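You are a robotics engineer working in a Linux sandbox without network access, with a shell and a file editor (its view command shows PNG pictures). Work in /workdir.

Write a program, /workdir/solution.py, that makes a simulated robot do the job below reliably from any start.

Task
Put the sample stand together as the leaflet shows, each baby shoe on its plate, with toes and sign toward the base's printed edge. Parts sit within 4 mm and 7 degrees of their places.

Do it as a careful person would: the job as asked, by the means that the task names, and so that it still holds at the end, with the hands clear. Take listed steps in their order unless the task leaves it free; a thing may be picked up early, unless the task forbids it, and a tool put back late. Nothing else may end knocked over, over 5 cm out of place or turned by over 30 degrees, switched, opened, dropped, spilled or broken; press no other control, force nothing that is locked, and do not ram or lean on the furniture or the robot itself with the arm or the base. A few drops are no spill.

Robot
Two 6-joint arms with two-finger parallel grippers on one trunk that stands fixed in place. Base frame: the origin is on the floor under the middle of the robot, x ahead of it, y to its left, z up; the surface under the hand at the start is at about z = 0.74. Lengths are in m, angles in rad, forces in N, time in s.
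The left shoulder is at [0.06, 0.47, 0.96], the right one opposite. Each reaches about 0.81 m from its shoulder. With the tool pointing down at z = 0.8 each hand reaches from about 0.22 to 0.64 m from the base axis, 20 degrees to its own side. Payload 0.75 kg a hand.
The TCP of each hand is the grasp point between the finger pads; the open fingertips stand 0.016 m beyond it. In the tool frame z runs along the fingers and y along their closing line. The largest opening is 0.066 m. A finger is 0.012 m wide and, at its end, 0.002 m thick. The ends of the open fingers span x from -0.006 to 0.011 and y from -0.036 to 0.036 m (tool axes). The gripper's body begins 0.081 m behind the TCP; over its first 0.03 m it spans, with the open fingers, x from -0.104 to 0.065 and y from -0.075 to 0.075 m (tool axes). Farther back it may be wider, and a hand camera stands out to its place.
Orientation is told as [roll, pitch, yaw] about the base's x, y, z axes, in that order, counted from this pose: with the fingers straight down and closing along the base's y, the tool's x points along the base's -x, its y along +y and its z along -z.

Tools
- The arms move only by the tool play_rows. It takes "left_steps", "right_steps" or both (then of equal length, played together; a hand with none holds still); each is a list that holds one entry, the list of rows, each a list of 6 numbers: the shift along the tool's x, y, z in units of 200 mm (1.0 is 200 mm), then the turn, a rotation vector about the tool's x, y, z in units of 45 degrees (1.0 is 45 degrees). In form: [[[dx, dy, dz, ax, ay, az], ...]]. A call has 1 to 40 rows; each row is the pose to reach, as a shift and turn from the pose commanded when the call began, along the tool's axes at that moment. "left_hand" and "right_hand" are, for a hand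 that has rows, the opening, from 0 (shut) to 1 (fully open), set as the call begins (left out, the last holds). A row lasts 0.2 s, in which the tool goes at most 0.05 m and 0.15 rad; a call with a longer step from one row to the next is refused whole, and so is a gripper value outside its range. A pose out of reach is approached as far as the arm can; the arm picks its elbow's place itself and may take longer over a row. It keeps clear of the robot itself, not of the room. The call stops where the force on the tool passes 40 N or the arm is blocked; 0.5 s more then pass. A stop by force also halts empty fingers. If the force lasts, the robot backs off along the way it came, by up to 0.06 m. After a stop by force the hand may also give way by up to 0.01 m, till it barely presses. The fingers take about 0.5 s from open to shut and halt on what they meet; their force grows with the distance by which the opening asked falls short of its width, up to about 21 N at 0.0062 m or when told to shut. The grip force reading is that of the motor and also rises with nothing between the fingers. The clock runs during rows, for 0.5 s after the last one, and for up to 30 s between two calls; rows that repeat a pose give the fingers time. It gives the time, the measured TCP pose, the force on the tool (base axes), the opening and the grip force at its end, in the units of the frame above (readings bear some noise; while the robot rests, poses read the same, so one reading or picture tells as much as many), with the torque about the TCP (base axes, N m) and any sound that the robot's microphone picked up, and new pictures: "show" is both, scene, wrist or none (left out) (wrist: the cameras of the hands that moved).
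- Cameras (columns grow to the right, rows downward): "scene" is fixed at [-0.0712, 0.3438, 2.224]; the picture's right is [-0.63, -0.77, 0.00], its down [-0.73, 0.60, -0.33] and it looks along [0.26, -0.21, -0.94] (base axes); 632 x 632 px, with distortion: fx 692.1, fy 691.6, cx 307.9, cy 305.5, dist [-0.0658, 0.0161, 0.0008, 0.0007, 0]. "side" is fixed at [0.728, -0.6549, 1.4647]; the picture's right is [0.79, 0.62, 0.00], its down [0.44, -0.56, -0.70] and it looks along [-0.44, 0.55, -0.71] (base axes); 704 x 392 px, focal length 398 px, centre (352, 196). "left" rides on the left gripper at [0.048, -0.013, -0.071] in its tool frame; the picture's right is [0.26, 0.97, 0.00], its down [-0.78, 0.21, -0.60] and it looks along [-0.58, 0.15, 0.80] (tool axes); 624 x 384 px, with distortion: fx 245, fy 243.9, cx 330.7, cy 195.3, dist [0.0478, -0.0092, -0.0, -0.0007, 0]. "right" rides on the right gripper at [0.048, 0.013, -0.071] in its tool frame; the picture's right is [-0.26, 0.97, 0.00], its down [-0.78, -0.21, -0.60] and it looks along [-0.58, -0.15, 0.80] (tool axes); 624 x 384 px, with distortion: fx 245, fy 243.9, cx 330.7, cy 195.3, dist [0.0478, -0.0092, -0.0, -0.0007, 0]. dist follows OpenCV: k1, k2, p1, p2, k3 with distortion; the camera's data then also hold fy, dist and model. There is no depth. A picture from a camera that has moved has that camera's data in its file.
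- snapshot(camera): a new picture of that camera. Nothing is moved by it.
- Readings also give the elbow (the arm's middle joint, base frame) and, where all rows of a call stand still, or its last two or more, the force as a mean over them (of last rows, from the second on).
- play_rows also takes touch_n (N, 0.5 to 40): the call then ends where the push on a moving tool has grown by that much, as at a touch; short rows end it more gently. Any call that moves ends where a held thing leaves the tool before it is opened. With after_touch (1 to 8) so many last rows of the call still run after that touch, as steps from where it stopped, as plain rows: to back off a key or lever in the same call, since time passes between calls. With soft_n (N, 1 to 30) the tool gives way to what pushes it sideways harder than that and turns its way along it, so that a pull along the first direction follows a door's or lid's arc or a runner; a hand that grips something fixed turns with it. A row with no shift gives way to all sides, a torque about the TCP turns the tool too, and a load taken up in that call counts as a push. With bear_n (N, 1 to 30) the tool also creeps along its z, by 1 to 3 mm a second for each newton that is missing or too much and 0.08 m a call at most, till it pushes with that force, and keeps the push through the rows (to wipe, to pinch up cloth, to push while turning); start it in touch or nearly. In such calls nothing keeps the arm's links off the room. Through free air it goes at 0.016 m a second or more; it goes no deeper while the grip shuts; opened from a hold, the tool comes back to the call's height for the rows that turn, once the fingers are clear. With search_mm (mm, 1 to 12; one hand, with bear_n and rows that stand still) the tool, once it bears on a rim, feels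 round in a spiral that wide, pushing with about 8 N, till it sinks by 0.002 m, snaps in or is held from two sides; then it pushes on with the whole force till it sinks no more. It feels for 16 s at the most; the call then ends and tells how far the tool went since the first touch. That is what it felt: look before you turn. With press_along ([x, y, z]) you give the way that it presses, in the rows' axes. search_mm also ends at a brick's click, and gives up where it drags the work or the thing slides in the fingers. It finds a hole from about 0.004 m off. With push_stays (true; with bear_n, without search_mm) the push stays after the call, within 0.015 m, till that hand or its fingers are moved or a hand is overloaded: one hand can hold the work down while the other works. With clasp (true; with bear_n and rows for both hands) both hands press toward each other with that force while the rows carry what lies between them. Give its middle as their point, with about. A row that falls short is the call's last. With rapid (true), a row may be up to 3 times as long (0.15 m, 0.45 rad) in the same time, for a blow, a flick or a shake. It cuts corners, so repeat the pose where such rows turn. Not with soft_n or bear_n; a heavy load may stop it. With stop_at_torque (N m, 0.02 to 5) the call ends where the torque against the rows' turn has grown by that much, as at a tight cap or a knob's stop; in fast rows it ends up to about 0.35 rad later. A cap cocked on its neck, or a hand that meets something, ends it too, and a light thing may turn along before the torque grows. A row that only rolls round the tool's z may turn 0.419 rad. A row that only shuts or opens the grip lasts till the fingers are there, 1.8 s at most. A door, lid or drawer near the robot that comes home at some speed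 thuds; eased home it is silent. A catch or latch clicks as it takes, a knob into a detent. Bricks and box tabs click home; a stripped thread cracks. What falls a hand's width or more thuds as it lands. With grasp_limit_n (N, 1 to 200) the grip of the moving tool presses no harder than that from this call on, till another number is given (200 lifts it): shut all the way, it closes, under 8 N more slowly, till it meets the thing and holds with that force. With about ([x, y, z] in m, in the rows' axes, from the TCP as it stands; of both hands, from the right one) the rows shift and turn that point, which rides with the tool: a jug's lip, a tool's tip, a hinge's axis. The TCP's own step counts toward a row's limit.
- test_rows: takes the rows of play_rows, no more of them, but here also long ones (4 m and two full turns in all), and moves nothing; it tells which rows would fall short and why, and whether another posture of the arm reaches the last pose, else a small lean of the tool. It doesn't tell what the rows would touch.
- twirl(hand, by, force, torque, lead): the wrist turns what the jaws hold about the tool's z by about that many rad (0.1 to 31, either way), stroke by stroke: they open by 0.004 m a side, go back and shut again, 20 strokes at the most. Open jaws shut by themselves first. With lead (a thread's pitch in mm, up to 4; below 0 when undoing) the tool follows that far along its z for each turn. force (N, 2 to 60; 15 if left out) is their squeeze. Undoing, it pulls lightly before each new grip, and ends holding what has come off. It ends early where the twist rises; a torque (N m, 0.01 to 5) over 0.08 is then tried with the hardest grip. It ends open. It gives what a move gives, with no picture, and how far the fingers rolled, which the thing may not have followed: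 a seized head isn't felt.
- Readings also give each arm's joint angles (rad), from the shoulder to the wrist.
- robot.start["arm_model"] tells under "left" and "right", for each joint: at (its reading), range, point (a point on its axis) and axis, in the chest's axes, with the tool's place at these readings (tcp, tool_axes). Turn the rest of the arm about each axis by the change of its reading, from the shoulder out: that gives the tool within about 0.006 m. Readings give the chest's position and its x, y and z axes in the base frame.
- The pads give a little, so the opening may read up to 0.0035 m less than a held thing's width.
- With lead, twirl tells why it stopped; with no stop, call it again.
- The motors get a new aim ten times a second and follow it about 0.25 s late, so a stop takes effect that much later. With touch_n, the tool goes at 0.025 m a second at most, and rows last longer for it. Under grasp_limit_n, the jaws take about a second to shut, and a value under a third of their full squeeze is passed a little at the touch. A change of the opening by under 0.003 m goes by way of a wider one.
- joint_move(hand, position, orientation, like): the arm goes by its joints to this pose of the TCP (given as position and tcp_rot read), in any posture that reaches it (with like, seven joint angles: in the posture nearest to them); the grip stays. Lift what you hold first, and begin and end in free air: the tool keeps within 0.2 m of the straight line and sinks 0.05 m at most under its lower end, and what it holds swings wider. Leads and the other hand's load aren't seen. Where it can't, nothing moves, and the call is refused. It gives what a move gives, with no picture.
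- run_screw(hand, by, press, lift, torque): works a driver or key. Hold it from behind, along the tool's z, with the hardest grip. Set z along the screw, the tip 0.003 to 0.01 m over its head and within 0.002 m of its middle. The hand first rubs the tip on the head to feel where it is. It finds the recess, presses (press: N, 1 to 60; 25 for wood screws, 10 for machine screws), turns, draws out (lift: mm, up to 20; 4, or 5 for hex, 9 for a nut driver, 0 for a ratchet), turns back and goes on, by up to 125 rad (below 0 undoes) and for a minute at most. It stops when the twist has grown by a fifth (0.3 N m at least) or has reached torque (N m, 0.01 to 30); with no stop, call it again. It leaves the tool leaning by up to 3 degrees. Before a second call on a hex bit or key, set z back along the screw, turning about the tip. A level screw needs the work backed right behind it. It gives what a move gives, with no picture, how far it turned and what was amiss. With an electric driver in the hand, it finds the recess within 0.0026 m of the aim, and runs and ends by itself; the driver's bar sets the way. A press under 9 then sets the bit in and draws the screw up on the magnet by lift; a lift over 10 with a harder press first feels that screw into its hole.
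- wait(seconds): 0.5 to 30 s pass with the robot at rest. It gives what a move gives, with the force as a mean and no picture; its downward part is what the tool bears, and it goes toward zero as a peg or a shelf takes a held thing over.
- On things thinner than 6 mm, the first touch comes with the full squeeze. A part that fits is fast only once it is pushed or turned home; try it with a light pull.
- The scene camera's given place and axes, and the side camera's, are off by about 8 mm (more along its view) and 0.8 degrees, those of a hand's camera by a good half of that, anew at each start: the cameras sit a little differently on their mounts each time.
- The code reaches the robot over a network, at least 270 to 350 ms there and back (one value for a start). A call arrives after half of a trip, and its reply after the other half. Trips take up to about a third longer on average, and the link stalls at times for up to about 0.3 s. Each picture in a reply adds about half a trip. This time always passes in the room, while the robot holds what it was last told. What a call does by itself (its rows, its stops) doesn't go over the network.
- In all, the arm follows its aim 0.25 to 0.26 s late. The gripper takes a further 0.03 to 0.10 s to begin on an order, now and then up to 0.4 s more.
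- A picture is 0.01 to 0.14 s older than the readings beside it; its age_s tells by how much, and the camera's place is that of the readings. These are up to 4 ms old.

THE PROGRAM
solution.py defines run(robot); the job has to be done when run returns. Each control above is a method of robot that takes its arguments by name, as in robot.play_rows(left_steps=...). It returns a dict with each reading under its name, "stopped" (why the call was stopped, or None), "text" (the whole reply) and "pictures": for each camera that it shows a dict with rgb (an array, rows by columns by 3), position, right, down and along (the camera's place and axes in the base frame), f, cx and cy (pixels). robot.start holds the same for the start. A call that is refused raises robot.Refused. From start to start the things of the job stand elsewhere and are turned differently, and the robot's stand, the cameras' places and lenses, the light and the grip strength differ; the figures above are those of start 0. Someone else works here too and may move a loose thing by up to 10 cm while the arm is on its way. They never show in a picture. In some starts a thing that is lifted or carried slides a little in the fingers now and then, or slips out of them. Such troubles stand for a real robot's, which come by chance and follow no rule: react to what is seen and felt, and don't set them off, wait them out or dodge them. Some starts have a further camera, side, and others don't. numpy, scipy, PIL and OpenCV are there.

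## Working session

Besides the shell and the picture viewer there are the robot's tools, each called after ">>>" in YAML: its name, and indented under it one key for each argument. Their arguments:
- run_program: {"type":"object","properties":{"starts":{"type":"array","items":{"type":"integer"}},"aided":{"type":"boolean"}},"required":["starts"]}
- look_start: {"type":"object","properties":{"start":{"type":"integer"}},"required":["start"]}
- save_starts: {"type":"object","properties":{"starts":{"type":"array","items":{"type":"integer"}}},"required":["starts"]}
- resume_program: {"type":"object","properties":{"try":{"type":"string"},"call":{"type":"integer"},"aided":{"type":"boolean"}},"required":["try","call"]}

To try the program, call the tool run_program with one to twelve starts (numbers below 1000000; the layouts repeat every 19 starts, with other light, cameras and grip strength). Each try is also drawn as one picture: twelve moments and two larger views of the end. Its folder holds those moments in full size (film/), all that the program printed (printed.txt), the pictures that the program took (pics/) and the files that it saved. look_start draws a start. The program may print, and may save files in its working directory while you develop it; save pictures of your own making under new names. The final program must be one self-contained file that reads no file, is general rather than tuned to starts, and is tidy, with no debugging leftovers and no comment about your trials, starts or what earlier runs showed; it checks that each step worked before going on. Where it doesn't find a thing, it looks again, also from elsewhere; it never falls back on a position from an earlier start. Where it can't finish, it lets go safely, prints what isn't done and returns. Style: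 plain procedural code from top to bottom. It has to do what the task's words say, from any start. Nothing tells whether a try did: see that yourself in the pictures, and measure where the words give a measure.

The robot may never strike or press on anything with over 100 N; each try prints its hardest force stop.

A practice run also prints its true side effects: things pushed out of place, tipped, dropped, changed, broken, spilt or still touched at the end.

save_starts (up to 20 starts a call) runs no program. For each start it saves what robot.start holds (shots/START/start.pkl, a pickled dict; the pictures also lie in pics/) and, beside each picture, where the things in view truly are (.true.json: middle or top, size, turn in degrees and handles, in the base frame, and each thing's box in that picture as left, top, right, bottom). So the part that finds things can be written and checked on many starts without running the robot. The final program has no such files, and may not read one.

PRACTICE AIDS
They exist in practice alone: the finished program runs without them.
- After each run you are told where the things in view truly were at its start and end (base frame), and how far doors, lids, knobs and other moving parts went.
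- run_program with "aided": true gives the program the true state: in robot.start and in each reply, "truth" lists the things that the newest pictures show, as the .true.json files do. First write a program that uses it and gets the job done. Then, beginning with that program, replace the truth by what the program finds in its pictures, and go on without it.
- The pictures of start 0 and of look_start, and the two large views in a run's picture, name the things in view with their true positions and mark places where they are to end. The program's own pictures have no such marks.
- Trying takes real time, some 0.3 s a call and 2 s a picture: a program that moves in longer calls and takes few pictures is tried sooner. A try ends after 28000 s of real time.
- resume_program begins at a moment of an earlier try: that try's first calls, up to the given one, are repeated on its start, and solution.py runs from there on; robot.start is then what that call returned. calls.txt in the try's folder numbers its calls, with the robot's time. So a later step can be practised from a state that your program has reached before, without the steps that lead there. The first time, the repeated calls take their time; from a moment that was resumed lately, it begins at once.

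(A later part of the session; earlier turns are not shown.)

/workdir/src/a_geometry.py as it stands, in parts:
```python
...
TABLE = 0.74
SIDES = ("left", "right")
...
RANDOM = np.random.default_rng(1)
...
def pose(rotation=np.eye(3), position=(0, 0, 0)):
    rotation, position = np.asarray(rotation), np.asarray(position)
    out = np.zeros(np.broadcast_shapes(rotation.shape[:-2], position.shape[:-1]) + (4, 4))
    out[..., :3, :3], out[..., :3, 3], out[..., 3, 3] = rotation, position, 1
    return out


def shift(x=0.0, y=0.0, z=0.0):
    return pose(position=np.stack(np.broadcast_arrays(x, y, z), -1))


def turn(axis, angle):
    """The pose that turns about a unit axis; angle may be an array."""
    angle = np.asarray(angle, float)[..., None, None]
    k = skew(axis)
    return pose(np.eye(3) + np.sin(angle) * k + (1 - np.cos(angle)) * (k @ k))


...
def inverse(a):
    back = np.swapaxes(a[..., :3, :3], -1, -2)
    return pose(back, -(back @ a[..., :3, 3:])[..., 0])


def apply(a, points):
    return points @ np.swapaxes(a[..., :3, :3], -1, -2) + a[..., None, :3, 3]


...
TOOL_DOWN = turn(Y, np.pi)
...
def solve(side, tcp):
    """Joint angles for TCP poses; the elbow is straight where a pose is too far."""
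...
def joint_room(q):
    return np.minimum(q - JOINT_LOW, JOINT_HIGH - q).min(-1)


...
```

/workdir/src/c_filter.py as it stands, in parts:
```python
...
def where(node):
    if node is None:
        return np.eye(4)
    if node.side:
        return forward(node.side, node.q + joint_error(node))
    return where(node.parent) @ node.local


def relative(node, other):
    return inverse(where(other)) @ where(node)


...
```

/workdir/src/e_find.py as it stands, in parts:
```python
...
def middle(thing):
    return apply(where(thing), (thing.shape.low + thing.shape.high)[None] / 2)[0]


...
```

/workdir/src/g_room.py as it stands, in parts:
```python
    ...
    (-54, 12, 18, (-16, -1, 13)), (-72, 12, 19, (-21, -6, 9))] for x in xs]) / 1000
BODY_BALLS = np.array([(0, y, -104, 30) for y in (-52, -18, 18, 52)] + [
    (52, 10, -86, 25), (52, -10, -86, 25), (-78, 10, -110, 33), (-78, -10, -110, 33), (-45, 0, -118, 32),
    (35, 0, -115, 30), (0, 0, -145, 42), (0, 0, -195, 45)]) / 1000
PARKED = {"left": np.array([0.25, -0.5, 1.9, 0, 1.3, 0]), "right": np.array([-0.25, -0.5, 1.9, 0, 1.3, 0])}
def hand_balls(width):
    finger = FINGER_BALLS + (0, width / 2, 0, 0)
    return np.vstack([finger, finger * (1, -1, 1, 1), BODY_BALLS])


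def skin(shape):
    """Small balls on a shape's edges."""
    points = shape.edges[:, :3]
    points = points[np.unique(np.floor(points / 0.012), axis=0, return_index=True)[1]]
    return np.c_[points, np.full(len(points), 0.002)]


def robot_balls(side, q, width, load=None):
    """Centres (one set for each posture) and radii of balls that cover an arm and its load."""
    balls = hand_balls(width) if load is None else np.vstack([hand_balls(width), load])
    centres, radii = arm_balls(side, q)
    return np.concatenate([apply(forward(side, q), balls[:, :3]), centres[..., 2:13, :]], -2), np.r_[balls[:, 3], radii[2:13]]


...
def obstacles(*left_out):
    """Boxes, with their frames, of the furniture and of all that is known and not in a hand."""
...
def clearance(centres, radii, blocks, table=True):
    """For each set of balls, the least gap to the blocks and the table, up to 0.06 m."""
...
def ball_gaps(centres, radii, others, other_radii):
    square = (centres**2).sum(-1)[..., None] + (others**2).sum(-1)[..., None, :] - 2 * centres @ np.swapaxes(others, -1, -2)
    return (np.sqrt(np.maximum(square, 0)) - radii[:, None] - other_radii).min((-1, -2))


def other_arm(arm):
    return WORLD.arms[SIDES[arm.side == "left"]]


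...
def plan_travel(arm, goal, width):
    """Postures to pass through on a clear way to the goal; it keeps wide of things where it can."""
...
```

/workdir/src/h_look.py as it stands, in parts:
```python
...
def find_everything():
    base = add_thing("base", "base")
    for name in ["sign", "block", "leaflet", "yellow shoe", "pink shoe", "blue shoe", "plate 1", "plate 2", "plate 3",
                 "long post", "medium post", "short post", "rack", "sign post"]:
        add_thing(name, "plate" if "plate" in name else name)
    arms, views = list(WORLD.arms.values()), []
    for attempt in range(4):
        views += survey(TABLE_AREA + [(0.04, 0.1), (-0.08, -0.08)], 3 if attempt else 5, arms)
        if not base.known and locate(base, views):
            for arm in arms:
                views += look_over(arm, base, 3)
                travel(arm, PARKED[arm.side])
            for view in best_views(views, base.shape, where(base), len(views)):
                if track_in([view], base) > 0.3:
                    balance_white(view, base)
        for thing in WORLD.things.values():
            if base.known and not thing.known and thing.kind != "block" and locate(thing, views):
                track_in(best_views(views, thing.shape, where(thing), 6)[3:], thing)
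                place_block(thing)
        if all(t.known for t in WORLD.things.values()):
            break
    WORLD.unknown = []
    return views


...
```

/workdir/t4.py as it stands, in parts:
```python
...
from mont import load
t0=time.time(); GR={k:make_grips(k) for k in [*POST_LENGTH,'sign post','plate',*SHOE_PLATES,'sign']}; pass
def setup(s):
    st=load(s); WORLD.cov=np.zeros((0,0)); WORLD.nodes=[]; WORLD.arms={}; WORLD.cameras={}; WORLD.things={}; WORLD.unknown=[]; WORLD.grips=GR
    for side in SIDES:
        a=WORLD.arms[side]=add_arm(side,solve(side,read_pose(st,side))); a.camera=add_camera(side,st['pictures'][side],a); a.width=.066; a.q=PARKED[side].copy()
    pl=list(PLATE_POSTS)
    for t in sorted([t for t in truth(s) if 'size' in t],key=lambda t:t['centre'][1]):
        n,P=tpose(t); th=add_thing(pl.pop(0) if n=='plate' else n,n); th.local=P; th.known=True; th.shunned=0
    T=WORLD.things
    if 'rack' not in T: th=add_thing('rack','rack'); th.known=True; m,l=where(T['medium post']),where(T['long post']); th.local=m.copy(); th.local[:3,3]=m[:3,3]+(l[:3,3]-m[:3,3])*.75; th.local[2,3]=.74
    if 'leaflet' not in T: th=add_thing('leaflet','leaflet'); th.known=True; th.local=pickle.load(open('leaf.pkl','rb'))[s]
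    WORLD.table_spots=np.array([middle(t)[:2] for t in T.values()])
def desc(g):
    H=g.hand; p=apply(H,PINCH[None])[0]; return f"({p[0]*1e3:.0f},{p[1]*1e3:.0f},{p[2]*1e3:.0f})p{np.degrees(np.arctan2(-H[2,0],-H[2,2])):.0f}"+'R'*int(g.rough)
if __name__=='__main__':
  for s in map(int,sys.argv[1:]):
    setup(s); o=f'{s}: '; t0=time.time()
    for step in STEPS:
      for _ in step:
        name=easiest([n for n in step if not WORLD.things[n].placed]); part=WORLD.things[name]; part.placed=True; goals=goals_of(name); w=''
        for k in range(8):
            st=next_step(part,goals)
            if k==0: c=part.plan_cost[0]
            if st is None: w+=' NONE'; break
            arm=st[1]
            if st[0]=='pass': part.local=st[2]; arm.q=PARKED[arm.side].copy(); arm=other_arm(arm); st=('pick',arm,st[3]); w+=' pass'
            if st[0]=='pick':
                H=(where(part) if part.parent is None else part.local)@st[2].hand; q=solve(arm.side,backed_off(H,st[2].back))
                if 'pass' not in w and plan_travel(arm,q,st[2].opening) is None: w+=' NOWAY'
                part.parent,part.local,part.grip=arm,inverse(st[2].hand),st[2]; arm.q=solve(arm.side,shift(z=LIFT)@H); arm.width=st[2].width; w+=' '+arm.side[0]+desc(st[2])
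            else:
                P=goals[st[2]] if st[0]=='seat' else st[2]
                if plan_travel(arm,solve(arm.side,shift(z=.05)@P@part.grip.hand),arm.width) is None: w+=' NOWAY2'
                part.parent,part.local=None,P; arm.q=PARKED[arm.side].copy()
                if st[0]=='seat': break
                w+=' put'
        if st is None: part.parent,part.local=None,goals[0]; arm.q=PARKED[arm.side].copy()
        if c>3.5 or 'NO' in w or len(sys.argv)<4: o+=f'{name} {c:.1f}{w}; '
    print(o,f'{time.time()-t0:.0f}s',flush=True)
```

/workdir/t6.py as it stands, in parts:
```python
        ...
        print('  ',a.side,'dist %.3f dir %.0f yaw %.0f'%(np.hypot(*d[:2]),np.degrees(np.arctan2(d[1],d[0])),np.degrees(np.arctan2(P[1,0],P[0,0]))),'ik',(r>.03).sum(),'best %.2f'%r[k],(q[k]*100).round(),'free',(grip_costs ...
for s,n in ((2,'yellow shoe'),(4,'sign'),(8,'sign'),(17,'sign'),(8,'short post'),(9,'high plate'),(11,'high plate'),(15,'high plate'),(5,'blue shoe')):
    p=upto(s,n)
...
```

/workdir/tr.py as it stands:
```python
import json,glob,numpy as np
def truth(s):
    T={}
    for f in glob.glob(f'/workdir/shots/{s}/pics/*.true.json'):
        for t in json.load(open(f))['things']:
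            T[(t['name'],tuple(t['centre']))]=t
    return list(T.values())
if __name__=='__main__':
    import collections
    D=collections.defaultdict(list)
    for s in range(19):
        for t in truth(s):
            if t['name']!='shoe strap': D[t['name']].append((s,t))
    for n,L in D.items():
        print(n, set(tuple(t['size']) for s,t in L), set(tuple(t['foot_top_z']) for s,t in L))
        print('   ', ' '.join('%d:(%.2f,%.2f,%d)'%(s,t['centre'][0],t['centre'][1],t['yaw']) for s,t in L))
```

```bash
cd /workdir; sed -i 's/^JOINT_LOW = .*/JOINT_LOW = np.array([-2.2, -1.4, 0.33, -2.0, 0.13, -2.95])/; s/^JOINT_HIGH = .*/JOINT_HIGH = np.array([2.2, 1.225, 2.85, 2.0, 2.12, 2.95])/' src/a_geometry.py
sed -i 's/(0, y, -104, 30) for y in (-52, -18, 18, 52)/(0, y, -106, 27) for y in (-50, -17, 17, 50)/' src/g_room.py
cat > src/i_plan.py <<'E'
# ---------------------------------------------------------------- what goes where

PLATE_POSTS = {"low plate": "short post", "middle plate": "medium post", "high plate": "long post"}
SHOE_PLATES = {"yellow shoe": "low plate", "pink shoe": "middle plate", "blue shoe": "high plate"}
STEPS = [list(POST_LENGTH), ["sign post"], list(PLATE_POSTS), list(SHOE_PLATES), ["sign"]]


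def seat_of(name):
    """The thing that a part is placed against when the stand is done, and the part's pose in it."""
    base, to_print = WORLD.things["base"], turn(Z, np.pi)
    if name in HOLES:
        return base, shift(*HOLES[name], HOLE_FLOOR)
    if name in PLATE_POSTS:
        post = PLATE_POSTS[name]
        return base, shift(*HOLES[post], HOLE_FLOOR + POST_LENGTH[post] - SOCKET_DEPTH) @ to_print
    if name == "sign":
        post = WORLD.things["sign post"]
        return post, shift(z=SLOT_FLOOR) @ (np.eye(4) if relative(post, base)[0, 0] > 0 else to_print)
    return WORLD.things[SHOE_PLATES[name]], shift(y=0.001, z=PLATE_TOP)


def symmetries(kind):
    if kind in POST_LENGTH:
        spins = turn(Z, np.arange(4) * np.pi / 2)
        return np.vstack([spins, spins @ shift(z=POST_LENGTH[kind]) @ turn(X, np.pi)])
    return turn(Z, np.arange(2 if kind == "sign post" else 1) * np.pi)


def goals_of(name):
    host, seat = seat_of(name)
    return where(host) @ seat @ symmetries(WORLD.things[name].kind)


# ---------------------------------------------------------------- grips

PINCH = np.array([0.003, 0, 0.008])
PITCHES = np.radians([*range(-70, 71, 10), *range(90, 271, 20)])
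SLANT_PITCHES = np.radians([-30, -10, 10, 25, 40, 45, 50, 55, 60, 65, 70])
LIFT, HOVER = 0.04, 0.05


def slants(swings, rolls):
    return [(a * s, b * r) for a in swings for b in rolls for s in {1, -1 if a else 1} for r in {1, -1 if b else 1}]


def grip_spots(kind):
    """The opening to come with, and rows of point, heading, width, cost and slants (swing and roll, degrees)."""
    across, square, any_way = np.pi / 2, [(0, 0)], slants((0, 15, 30, 45), (0,))
    if kind in POST_LENGTH:
        return 0.036, [((0, 0, POST_LENGTH[kind] - down), heading, POST, cost, ways) for heading in (0, across)
                       for down, cost, ways in ((0.016, 0, square), (0.005, 1.0, any_way))]
    if kind == "sign post":
        return 0.036, [((0, 0, z), heading, POST, cost, ways) for heading in (0, across)
                       for z, cost, ways in ((0.1, 0, square), (0.135, 0.15, any_way), (0.168, 0.5, square))]
    if kind == "plate":
        return OPENING, [((0, -0.012, 0.0165), across, 0.051, 0, slants((0, 10), (0, 8))),
                         ((0, -0.026, 0.0165), across, 0.05, 0.3, slants((0, 15), (0, 8))),
                         ((0, -0.046, 0.0185), across, 0.05, 1.0, slants((0, 15, 30), (0, 11)))]
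    if kind == "sign":
        spots = [((x, 0, 0.052), 0, 0.005, (x / 0.06) ** 2, slants((0, 8, 16), (0, 5)) if abs(x) > 0.03 else square)
                 for x in (-0.062, -0.04, -0.02, 0, 0.02, 0.04, 0.062)]
        return 0.03, spots
    return OPENING, [((0, -0.026, 0.032), across, 0.044, 0, slants((0, 15), (0, 12))),
                     ((0, -0.04, 0.032), across, 0.043, 0.3, slants((0, 25), (0, 12))),
                     ((0, 0.032, 0.017), across, 0.054, 1.5, square)]


def hand_gaps(shape, hands, width):
    """For hand poses in a shape's frame: the gap from each of the hand's balls to the shape."""
    balls = hand_balls(width)
    centres = apply(hands, balls[:, :3])
    return np.min([(centres @ p[:, :3].T + p[:, 3]).max(-1) for p in shape.planes], 0) - balls[:, 3]


def backed_off(hands, distance):
    return hands @ shift(z=-distance)


def stand_off(shape, hands, opening):
    """How far back along its fingers a hand is well clear of the shape."""
    distances = np.arange(0.04, 0.131, 0.015)
    clear = np.array([hand_gaps(shape, backed_off(hands, d), opening).min(-1) > 0.016 for d in distances])
    return np.where(clear.any(0), distances[clear.argmax(0)], np.inf)


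def make_grips(kind):
    """Poses of the hand in a part's frame: to come at, and once it holds.

    A slanted grip only serves to bring an awkward part to a better spot, except on the sign,
    which the fingers turn square.
    """
    shape, (opening, spots), rows = SHAPES[kind], grip_spots(kind), []
    for point, heading, width, cost, ways in spots:
        for (swing, roll), flip in [(way, flip) for way in np.radians(ways) for flip in (0, np.pi)]:
            slanted = bool(swing or roll)
            pitches = SLANT_PITCHES if slanted else PITCHES
            spot, lean = shift(*point) @ turn(Z, heading + flip), turn(Y, -pitches) @ TOOL_DOWN @ shift(*-PINCH)
            hands = spot @ turn(Z, swing) @ turn(X, roll) @ lean
            held, rough = (spot @ lean, False) if kind == "sign" else (hands, slanted)
            shut = hand_gaps(shape, held, width + 0.008 * rough)
            fits = (shut.min(-1) > -0.0025) & (shut[:, -len(BODY_BALLS):].min(-1) > 0.004)
            fits &= np.min([hand_gaps(shape, backed_off(hands, d), opening).min(-1) for d in (0, 0.02, 0.04)], 0) > 0.001
            backs = stand_off(shape, hands, opening)
            # The camera has to see a post's foot, so there the hand should lean to the camera's side.
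            blind = np.minimum(pitches - 0.35, 0) / 0.6 if "post" in kind else np.minimum(pitches, 0) / 1.5
            costs = cost + np.minimum(blind**2, 3) + 0.3 * np.minimum(np.abs(pitches - 0.3), 1.5) ** 2
            slant = slanted + 2 * abs(swing) + 5 * abs(roll)
            rows += [(hands[k], held[k], width, costs[k], slant, rough, backs[k]) for k in np.flatnonzero(fits & (backs < 1))]
    if kind in POST_LENGTH:
        over = symmetries(kind)[-1]
        rows += [(over @ hand, over @ held, *rest) for hand, held, *rest in rows]
    hand, held, width, cost, slant, rough, back = map(np.array, zip(*rows))
    return Bag(hand=hand, held=held, width=width, cost=cost, slant=slant, rough=rough, back=back,
               index=np.arange(len(rows)), opening=opening)


def some_grips(grips, chosen):
    return Bag(**{key: value if key == "opening" else value[chosen] for key, value in vars(grips).items()})


# ---------------------------------------------------------------- planning carries


def grip_costs(arm, places, grips, blocks, lift=LIFT, least=0.003, coming=False):
    """For each place of a part and each grip: how awkward it is for the arm to come, hold and lift."""
    hands = places[:, None] @ (grips.hand if coming else grips.held)
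    cost = np.full(hands.shape[:2], np.inf)
    near = joint_room(solve(arm.side, hands)) > 0.012
    hands, back = hands[near], np.broadcast_to(grips.back, near.shape)[near]
    q = solve(arm.side, np.array([hands, backed_off(hands, back / 2), backed_off(hands, back), shift(z=lift) @ hands]))
    room = np.where(np.abs(q - q[0]).max((0, 2), initial=0) < 1, joint_room(q).min(0), -1)
    gaps = np.where(room > 0, 0.06, -1)
    if blocks and (room > 0).any():
        gaps[room > 0] = clearance(*robot_balls(arm.side, q[:, room > 0], grips.opening), blocks).min(0)
    awkward = 2 * np.maximum(1 - room / 0.33, 0) ** 2 + 2 * np.maximum(1 - gaps / 0.016, 0) ** 2
    cost[near] = np.where(gaps > least, awkward, np.inf)
    return cost


def table_places(part, blocks):
    """Free poses for a part, upright, among the spots where things stood at first."""
    count = 2500
    hull = ConvexHull(WORLD.table_spots).equations
    spots = RANDOM.uniform(WORLD.table_spots.min(0), WORLD.table_spots.max(0), (count, 2))
    places = shift(*spots.T, TABLE) @ turn(Z, RANDOM.uniform(-np.pi, np.pi, count))
    balls = skin(part.shape)
    gaps = clearance(apply(places, balls[:, :3]), balls[:, 3], blocks, table=False)
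    places = places[(gaps > 0.018) & ((spots @ hull[:, :2].T + hull[:, 2]).max(1) < 0.01)]
    far = np.linalg.norm(places[:, :2, 3] - (0.3, (0.0, 0.45)[middle(part)[1] > 0.2]), axis=1)
    return places[np.argsort(far + RANDOM.uniform(0, 0.3, len(places)))[:140]]


def air_places(count=600):
    spots = RANDOM.uniform((0.3, -0.12, 0.93), (0.48, 0.12, 1.08), (count, 3))
    tilts = Rotation.from_rotvec(RANDOM.normal(0, 1, (count, 3)) * RANDOM.choice([0.25, 1.2], (count, 1))).as_matrix()
    return pose(tilts, spots) @ turn(Z, RANDOM.uniform(-np.pi, np.pi, count))


def sharing_costs(grips, air):
    """For a hand's grip and the other hand's: how awkward it is to pass the part from one to the other."""
    fingers = [(3, side * (grips.opening * 500 + y), z, r) for side in (-1, 1)
               for y, z, r in ((2, 10, 7), (6, -4, 11), (12, -25, 17), (18, -60, 27))]
    balls = np.vstack([np.array(fingers) / 1000, BODY_BALLS])
    centres = apply(grips.held, balls[:, :3])
    gaps = np.array([ball_gaps(c, balls[:, 3], centres, balls[:, 3]) for c in centres])
    both = np.full(gaps.shape, np.inf)
    for left, right in zip(*air):
        both = np.minimum(both, left[:, None] + right)
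    costs = 4 + 3 * np.maximum(1 - gaps / 0.025, 0) + grips.cost / 2
    return np.where((gaps > 0.008) & (grips.slant == 0), costs, np.inf) + np.array([both, both.T])


def passing_place(part, giver, grips, aloft, blocks):
    """The best of these poses in the air for passing a part from the first grip to the second."""
    costs = sum(grip_costs(arm, aloft, some_grips(grips, [k]), blocks, 0, 0.025)[:, 0]
                for k, arm in enumerate((giver, other_arm(giver))))
    balls = skin(part.shape)
    costs[clearance(apply(aloft, balls[:, :3]), balls[:, 3], blocks) < 0.035] = np.inf
    return aloft[np.argmin(costs - aloft[:, 2, 2] / 2 + 3 * aloft[:, 2, 3])] if costs.min() < np.inf else None


def holder_of(part):
    return part.parent if part.parent and part.parent.side else None


def next_step(part, goals):
    """The first step of the cheapest way to bring a part to one of these poses.

    The step is "pick" (with grip), or with the part in hand "seat" (at the goal with this
    index), "put" (at a place on the table) or "pass" (at a place, to the other hand's grip).
    It is None if there is no way.
    """
    grips, blocks, arms = WORLD.grips[part.kind], obstacles(part), list(WORLD.arms.values())
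    holder = holder_of(part)
    if holder:
        grips = some_grips(grips, np.r_[part.grip.index, np.flatnonzero(grips.slant == 0)])
        grips.held[0] = inverse(part.local)
        start = np.full((2, len(grips.cost)), np.inf)
        start[SIDES.index(holder.side), 0] = 0
    else:
        start = np.array([grip_costs(arm, where(part)[None], grips, blocks, coming=True)[0] for arm in arms])
        start += grips.cost + grips.slant + part.shunned
        chosen = np.union1d(np.flatnonzero(grips.slant == 0), np.argsort(start)[:, :25])
        grips, start = some_grips(grips, chosen), start[:, chosen]
    seat = np.array([grip_costs(arm, goals, grips, blocks, HOVER) for arm in arms]) + np.where(grips.rough, np.inf, grips.cost)
    options = [seat.min(1)]
    if (start + options[0]).min() > (5 if holder else 3.5) and start.min() < np.inf:
        places, aloft = table_places(part, blocks) if part.kind != "sign" else goals[:0], air_places()
        put = np.array([grip_costs(arm, places, grips, blocks) for arm in arms]) + grips.cost / 2
        shared = sharing_costs(grips, [grip_costs(arm, aloft, grips, None, 0) for arm in arms])
        for _ in range(3):
            rest = np.min(options, 0)
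            onward = (put + (rest + grips.slant)[:, None]).min((0, 2), initial=np.inf)
            by_table, by_hand = put + onward[:, None] + (3 if part.kind == "sign post" else 2), shared + rest[::-1, None]
            options = [options[0], by_table.min(1, initial=np.inf), by_hand.min(2)]
    total = start + np.array(options)
    way, side, index = np.unravel_index(total.argmin(), total.shape)
    step = Bag(what=("seat", "put", "pass")[way] if holder else "pick", arm=arms[side], cost=total.min())
    if step.cost == np.inf:
        step.what = None
    elif step.what == "pick":
        step.grip = some_grips(grips, index)
    elif step.what == "seat":
        step.index = seat[side, :, 0].argmin()
    elif step.what == "put":
        step.place = places[by_table[side, :, 0].argmin()]
    else:
        for taken in np.argsort(by_hand[side, 0])[:12]:
            step.grip, step.place = some_grips(grips, taken), passing_place(part, holder, some_grips(grips, [0, taken]), aloft, blocks)
            if step.place is not None and by_hand[side, 0, taken] < np.inf:
                return step
        step.what = None
    return step


def easiest(names):
    """Of the parts that a step leaves free in their order, the one to do next, and its first step."""
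    things = WORLD.things
    pairs = [(name, names[0] if name in PLATE_POSTS else name) for name in names]
    best = None
    for rank, (name, role) in enumerate(pairs):
        step = next_step(things[name], goals_of(role))
        worth = step.cost + 0.7 * rank * (name in SHOE_PLATES)
        if best is None or worth < best[0]:
            best = worth, name, role, step
        if worth < 1.5:
            break
    _, name, role, step = best
    # The plates are all alike: whichever is easiest goes on the lowest free post.
    things[name], things[role] = things[role], things[name]
    things[name].name, things[role].name = name, role
    return things[role], step
E
python3 - <<'E'
s=open('/workdir/t4.py').read()
a=s.index("if __name__")
s=s[:a].replace("H=g.hand;","H=g.held;").replace("'R'*int(g.rough)","'R'*int(g.slant>0)")+'''if __name__=='__main__':
  for s in map(int,sys.argv[1:]):
    setup(s); o=f'{s}: '; t0=time.time()
    for step in STEPS:
      for _ in step:
        part,st=easiest([n for n in step if not WORLD.things[n].placed]); name=part.name; part.placed=True; goals=goals_of(name); w=''; c=st.cost
        for k in range(8):
            if k: st=next_step(part,goals)
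            arm=st.arm
            if st.what is None: w+=' NONE'; break
            if st.what=='pass':
                part.parent,part.local=arm,inverse(part.grip.held); q=solve(arm.side,st.place@part.grip.held)
                if plan_travel(arm,q,arm.width) is None: w+=' NOWAY3'
                arm.q=q; w+=' pass'; giver=arm; arm=other_arm(arm)
            if st.what in('pick','pass'):
                H=where(part)@st.grip.hand; q=solve(arm.side,backed_off(H,st.grip.back))
                if plan_travel(arm,q,st.grip.opening) is None: w+=' NOWAY'
                if st.what=='pass': giver.q=PARKED[giver.side].copy()
                part.parent,part.local,part.grip=arm,inverse(st.grip.held),st.grip; arm.q=solve(arm.side,shift(z=LIFT*(st.what=='pick'))@H); arm.width=st.grip.width; w+=' '+arm.side[0]+desc(st.grip)
            else:
                P=goals[st.index] if st.what=='seat' else st.place
                if plan_travel(arm,solve(arm.side,shift(z=.05)@P@part.grip.held),arm.width) is None: w+=' NOWAY2'
                part.parent,part.local=None,P; arm.q=PARKED[arm.side].copy()
                if st.what=='seat': break
                w+=' put'
        if st.what is None: part.parent,part.local=None,goals[0]; arm.q=PARKED[arm.side].copy()
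        if c>3.5 or 'NO' in w or len(sys.argv)<4: o+=f'{name} {c:.1f}{w}; '
    print(o,f'{time.time()-t0:.0f}s',flush=True)
'''
open('/workdir/t4.py','w').write(s)
E
export OMP_NUM_THREADS=1 OPENBLAS_NUM_THREADS=1; (python3 t4.py 0 1 2 3 4 5 6 7 8 > v/p1.txt &  python3 t4.py 9 10 11 12 13 14 15 16 17 18 > v/p2.txt; wait); cat v/p1.txt v/p2.txt
```

```text
Traceback (most recent call last):
  File "/workdir/t4.py", line 26, in <module>
    part,st=easiest([n for n in step if not WORLD.things[n].placed]); name=part.name; part.placed=True; goals=goals_of(name); w=''; c=st.cost
            ~~~~~~~^^^^^^^^^^^^^^^^^^^^^^^^^^^^^^^^^^^^^^^^^^^^^^^^^
  File "/workdir/src/i_plan.py", line 242, in easiest
    step = next_step(things[name], goals_of(role))
  File "/workdir/src/i_plan.py", line 208, in next_step
    places, aloft = table_places(part, blocks) if part.kind != "sign" else goals[:0], air_places()
                    ~~~~~~~~~~~~^^^^^^^^^^^^^^
  File "/workdir/src/i_plan.py", line 149, in table_places
    far = np.linalg.norm(places[:, :2, 3] - (0.3, (0.0, 0.45)[middle(part)[1] > 0.2]), axis=1)
                                                  ~~~~~~~~~~~^^^^^^^^^^^^^^^^^^^^^^^
TypeError: tuple indices must be integers or slices, not numpy.bool
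Traceback (most recent call last):
  File "/workdir/t4.py", line 26, in <module>
    part,st=easiest([n for n in step if not WORLD.things[n].placed]); name=part.name; part.placed=True; goals=goals_of(name); w=''; c=st.cost
            ~~~~~~~^^^^^^^^^^^^^^^^^^^^^^^^^^^^^^^^^^^^^^^^^^^^^^^^^
  File "/workdir/src/i_plan.py", line 242, in easiest
    step = next_step(things[name], goals_of(role))
  File "/workdir/src/i_plan.py", line 208, in next_step
    places, aloft = table_places(part, blocks) if part.kind != "sign" else goals[:0], air_places()
                    ~~~~~~~~~~~~^^^^^^^^^^^^^^
  File "/workdir/src/i_plan.py", line 149, in table_places
    far = np.linalg.norm(places[:, :2, 3] - (0.3, (0.0, 0.45)[middle(part)[1] > 0.2]), axis=1)
                                                  ~~~~~~~~~~~^^^^^^^^^^^^^^^^^^^^^^^
TypeError: tuple indices must be integers or slices, not numpy.bool
```

```bash
cd /workdir; sed -i 's/(0.3, (0.0, 0.45)\[middle(part)\[1\] > 0.2\])/(0.3, 0.45 if middle(part)[1] > 0.2 else 0.0)/' src/i_plan.py
export OMP_NUM_THREADS=1 OPENBLAS_NUM_THREADS=1; (python3 t4.py 0 1 2 3 4 5 6 7 8 > v/p1.txt 2>&1 &  python3 t4.py 9 10 11 12 13 14 15 16 17 18 > v/p2.txt 2>&1; wait); cat v/p1.txt v/p2.txt
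```

```text
0:  30s
1: sign 4.8 r(20,0,52)p30 pass l(-20,0,52)p60;  17s
2:  22s
3: sign 4.7 r(20,0,52)p50 pass l(-20,0,52)p40;  28s
4: long post 5.6 l(0,0,110)p25R put l(0,0,99)p20; sign 8.2 r(40,0,52)p65R pass l(-40,0,52)p20;  41s
5:  30s
6: high plate 4.1 l(0,-12,16)p-40 put l(0,-12,16)p20; sign 4.7 r(20,0,52)p50 pass l(-20,0,52)p40;  22s
7: sign 7.0 r(62,0,52)p50 pass l(-20,0,52)p0;  28s
8: short post 7.6 l(0,0,50)p60R put l(0,0,39)p20; high plate 3.7 l(0,-12,16)p0 put l(0,-12,16)p40; sign 9.1 r(62,0,52)p45R pass l(-20,0,52)p30;  51s
9: high plate 9.5 l(0,-26,16)p45R put l(0,-12,16)p0; sign 4.7 r(20,-0,52)p40 pass l(-20,0,52)p50;  25s
10:  28s
11: high plate 9.0 l(0,-12,16)p40R put l(0,-12,16)p0;  37s
12: sign 5.2 r(40,-0,52)p40 pass l(-20,0,52)p50;  28s
13: sign 4.7 r(20,-0,52)p40 pass l(-20,0,52)p50;  22s
14: sign 5.0 r(20,0,52)p30 pass l(-20,0,52)p60;  16s
15:  17s
16: yellow shoe 6.4 r(0,-26,32)p20 put r(0,-26,32)p30 put r(0,-40,32)p40 pass l(0,32,17)p-20;  29s
17: sign inf NONE;  27s
18: short post 4.0 l(0,0,50)p60; sign 6.7 r(62,0,52)p70 pass l(0,0,52)p10;  47s
```

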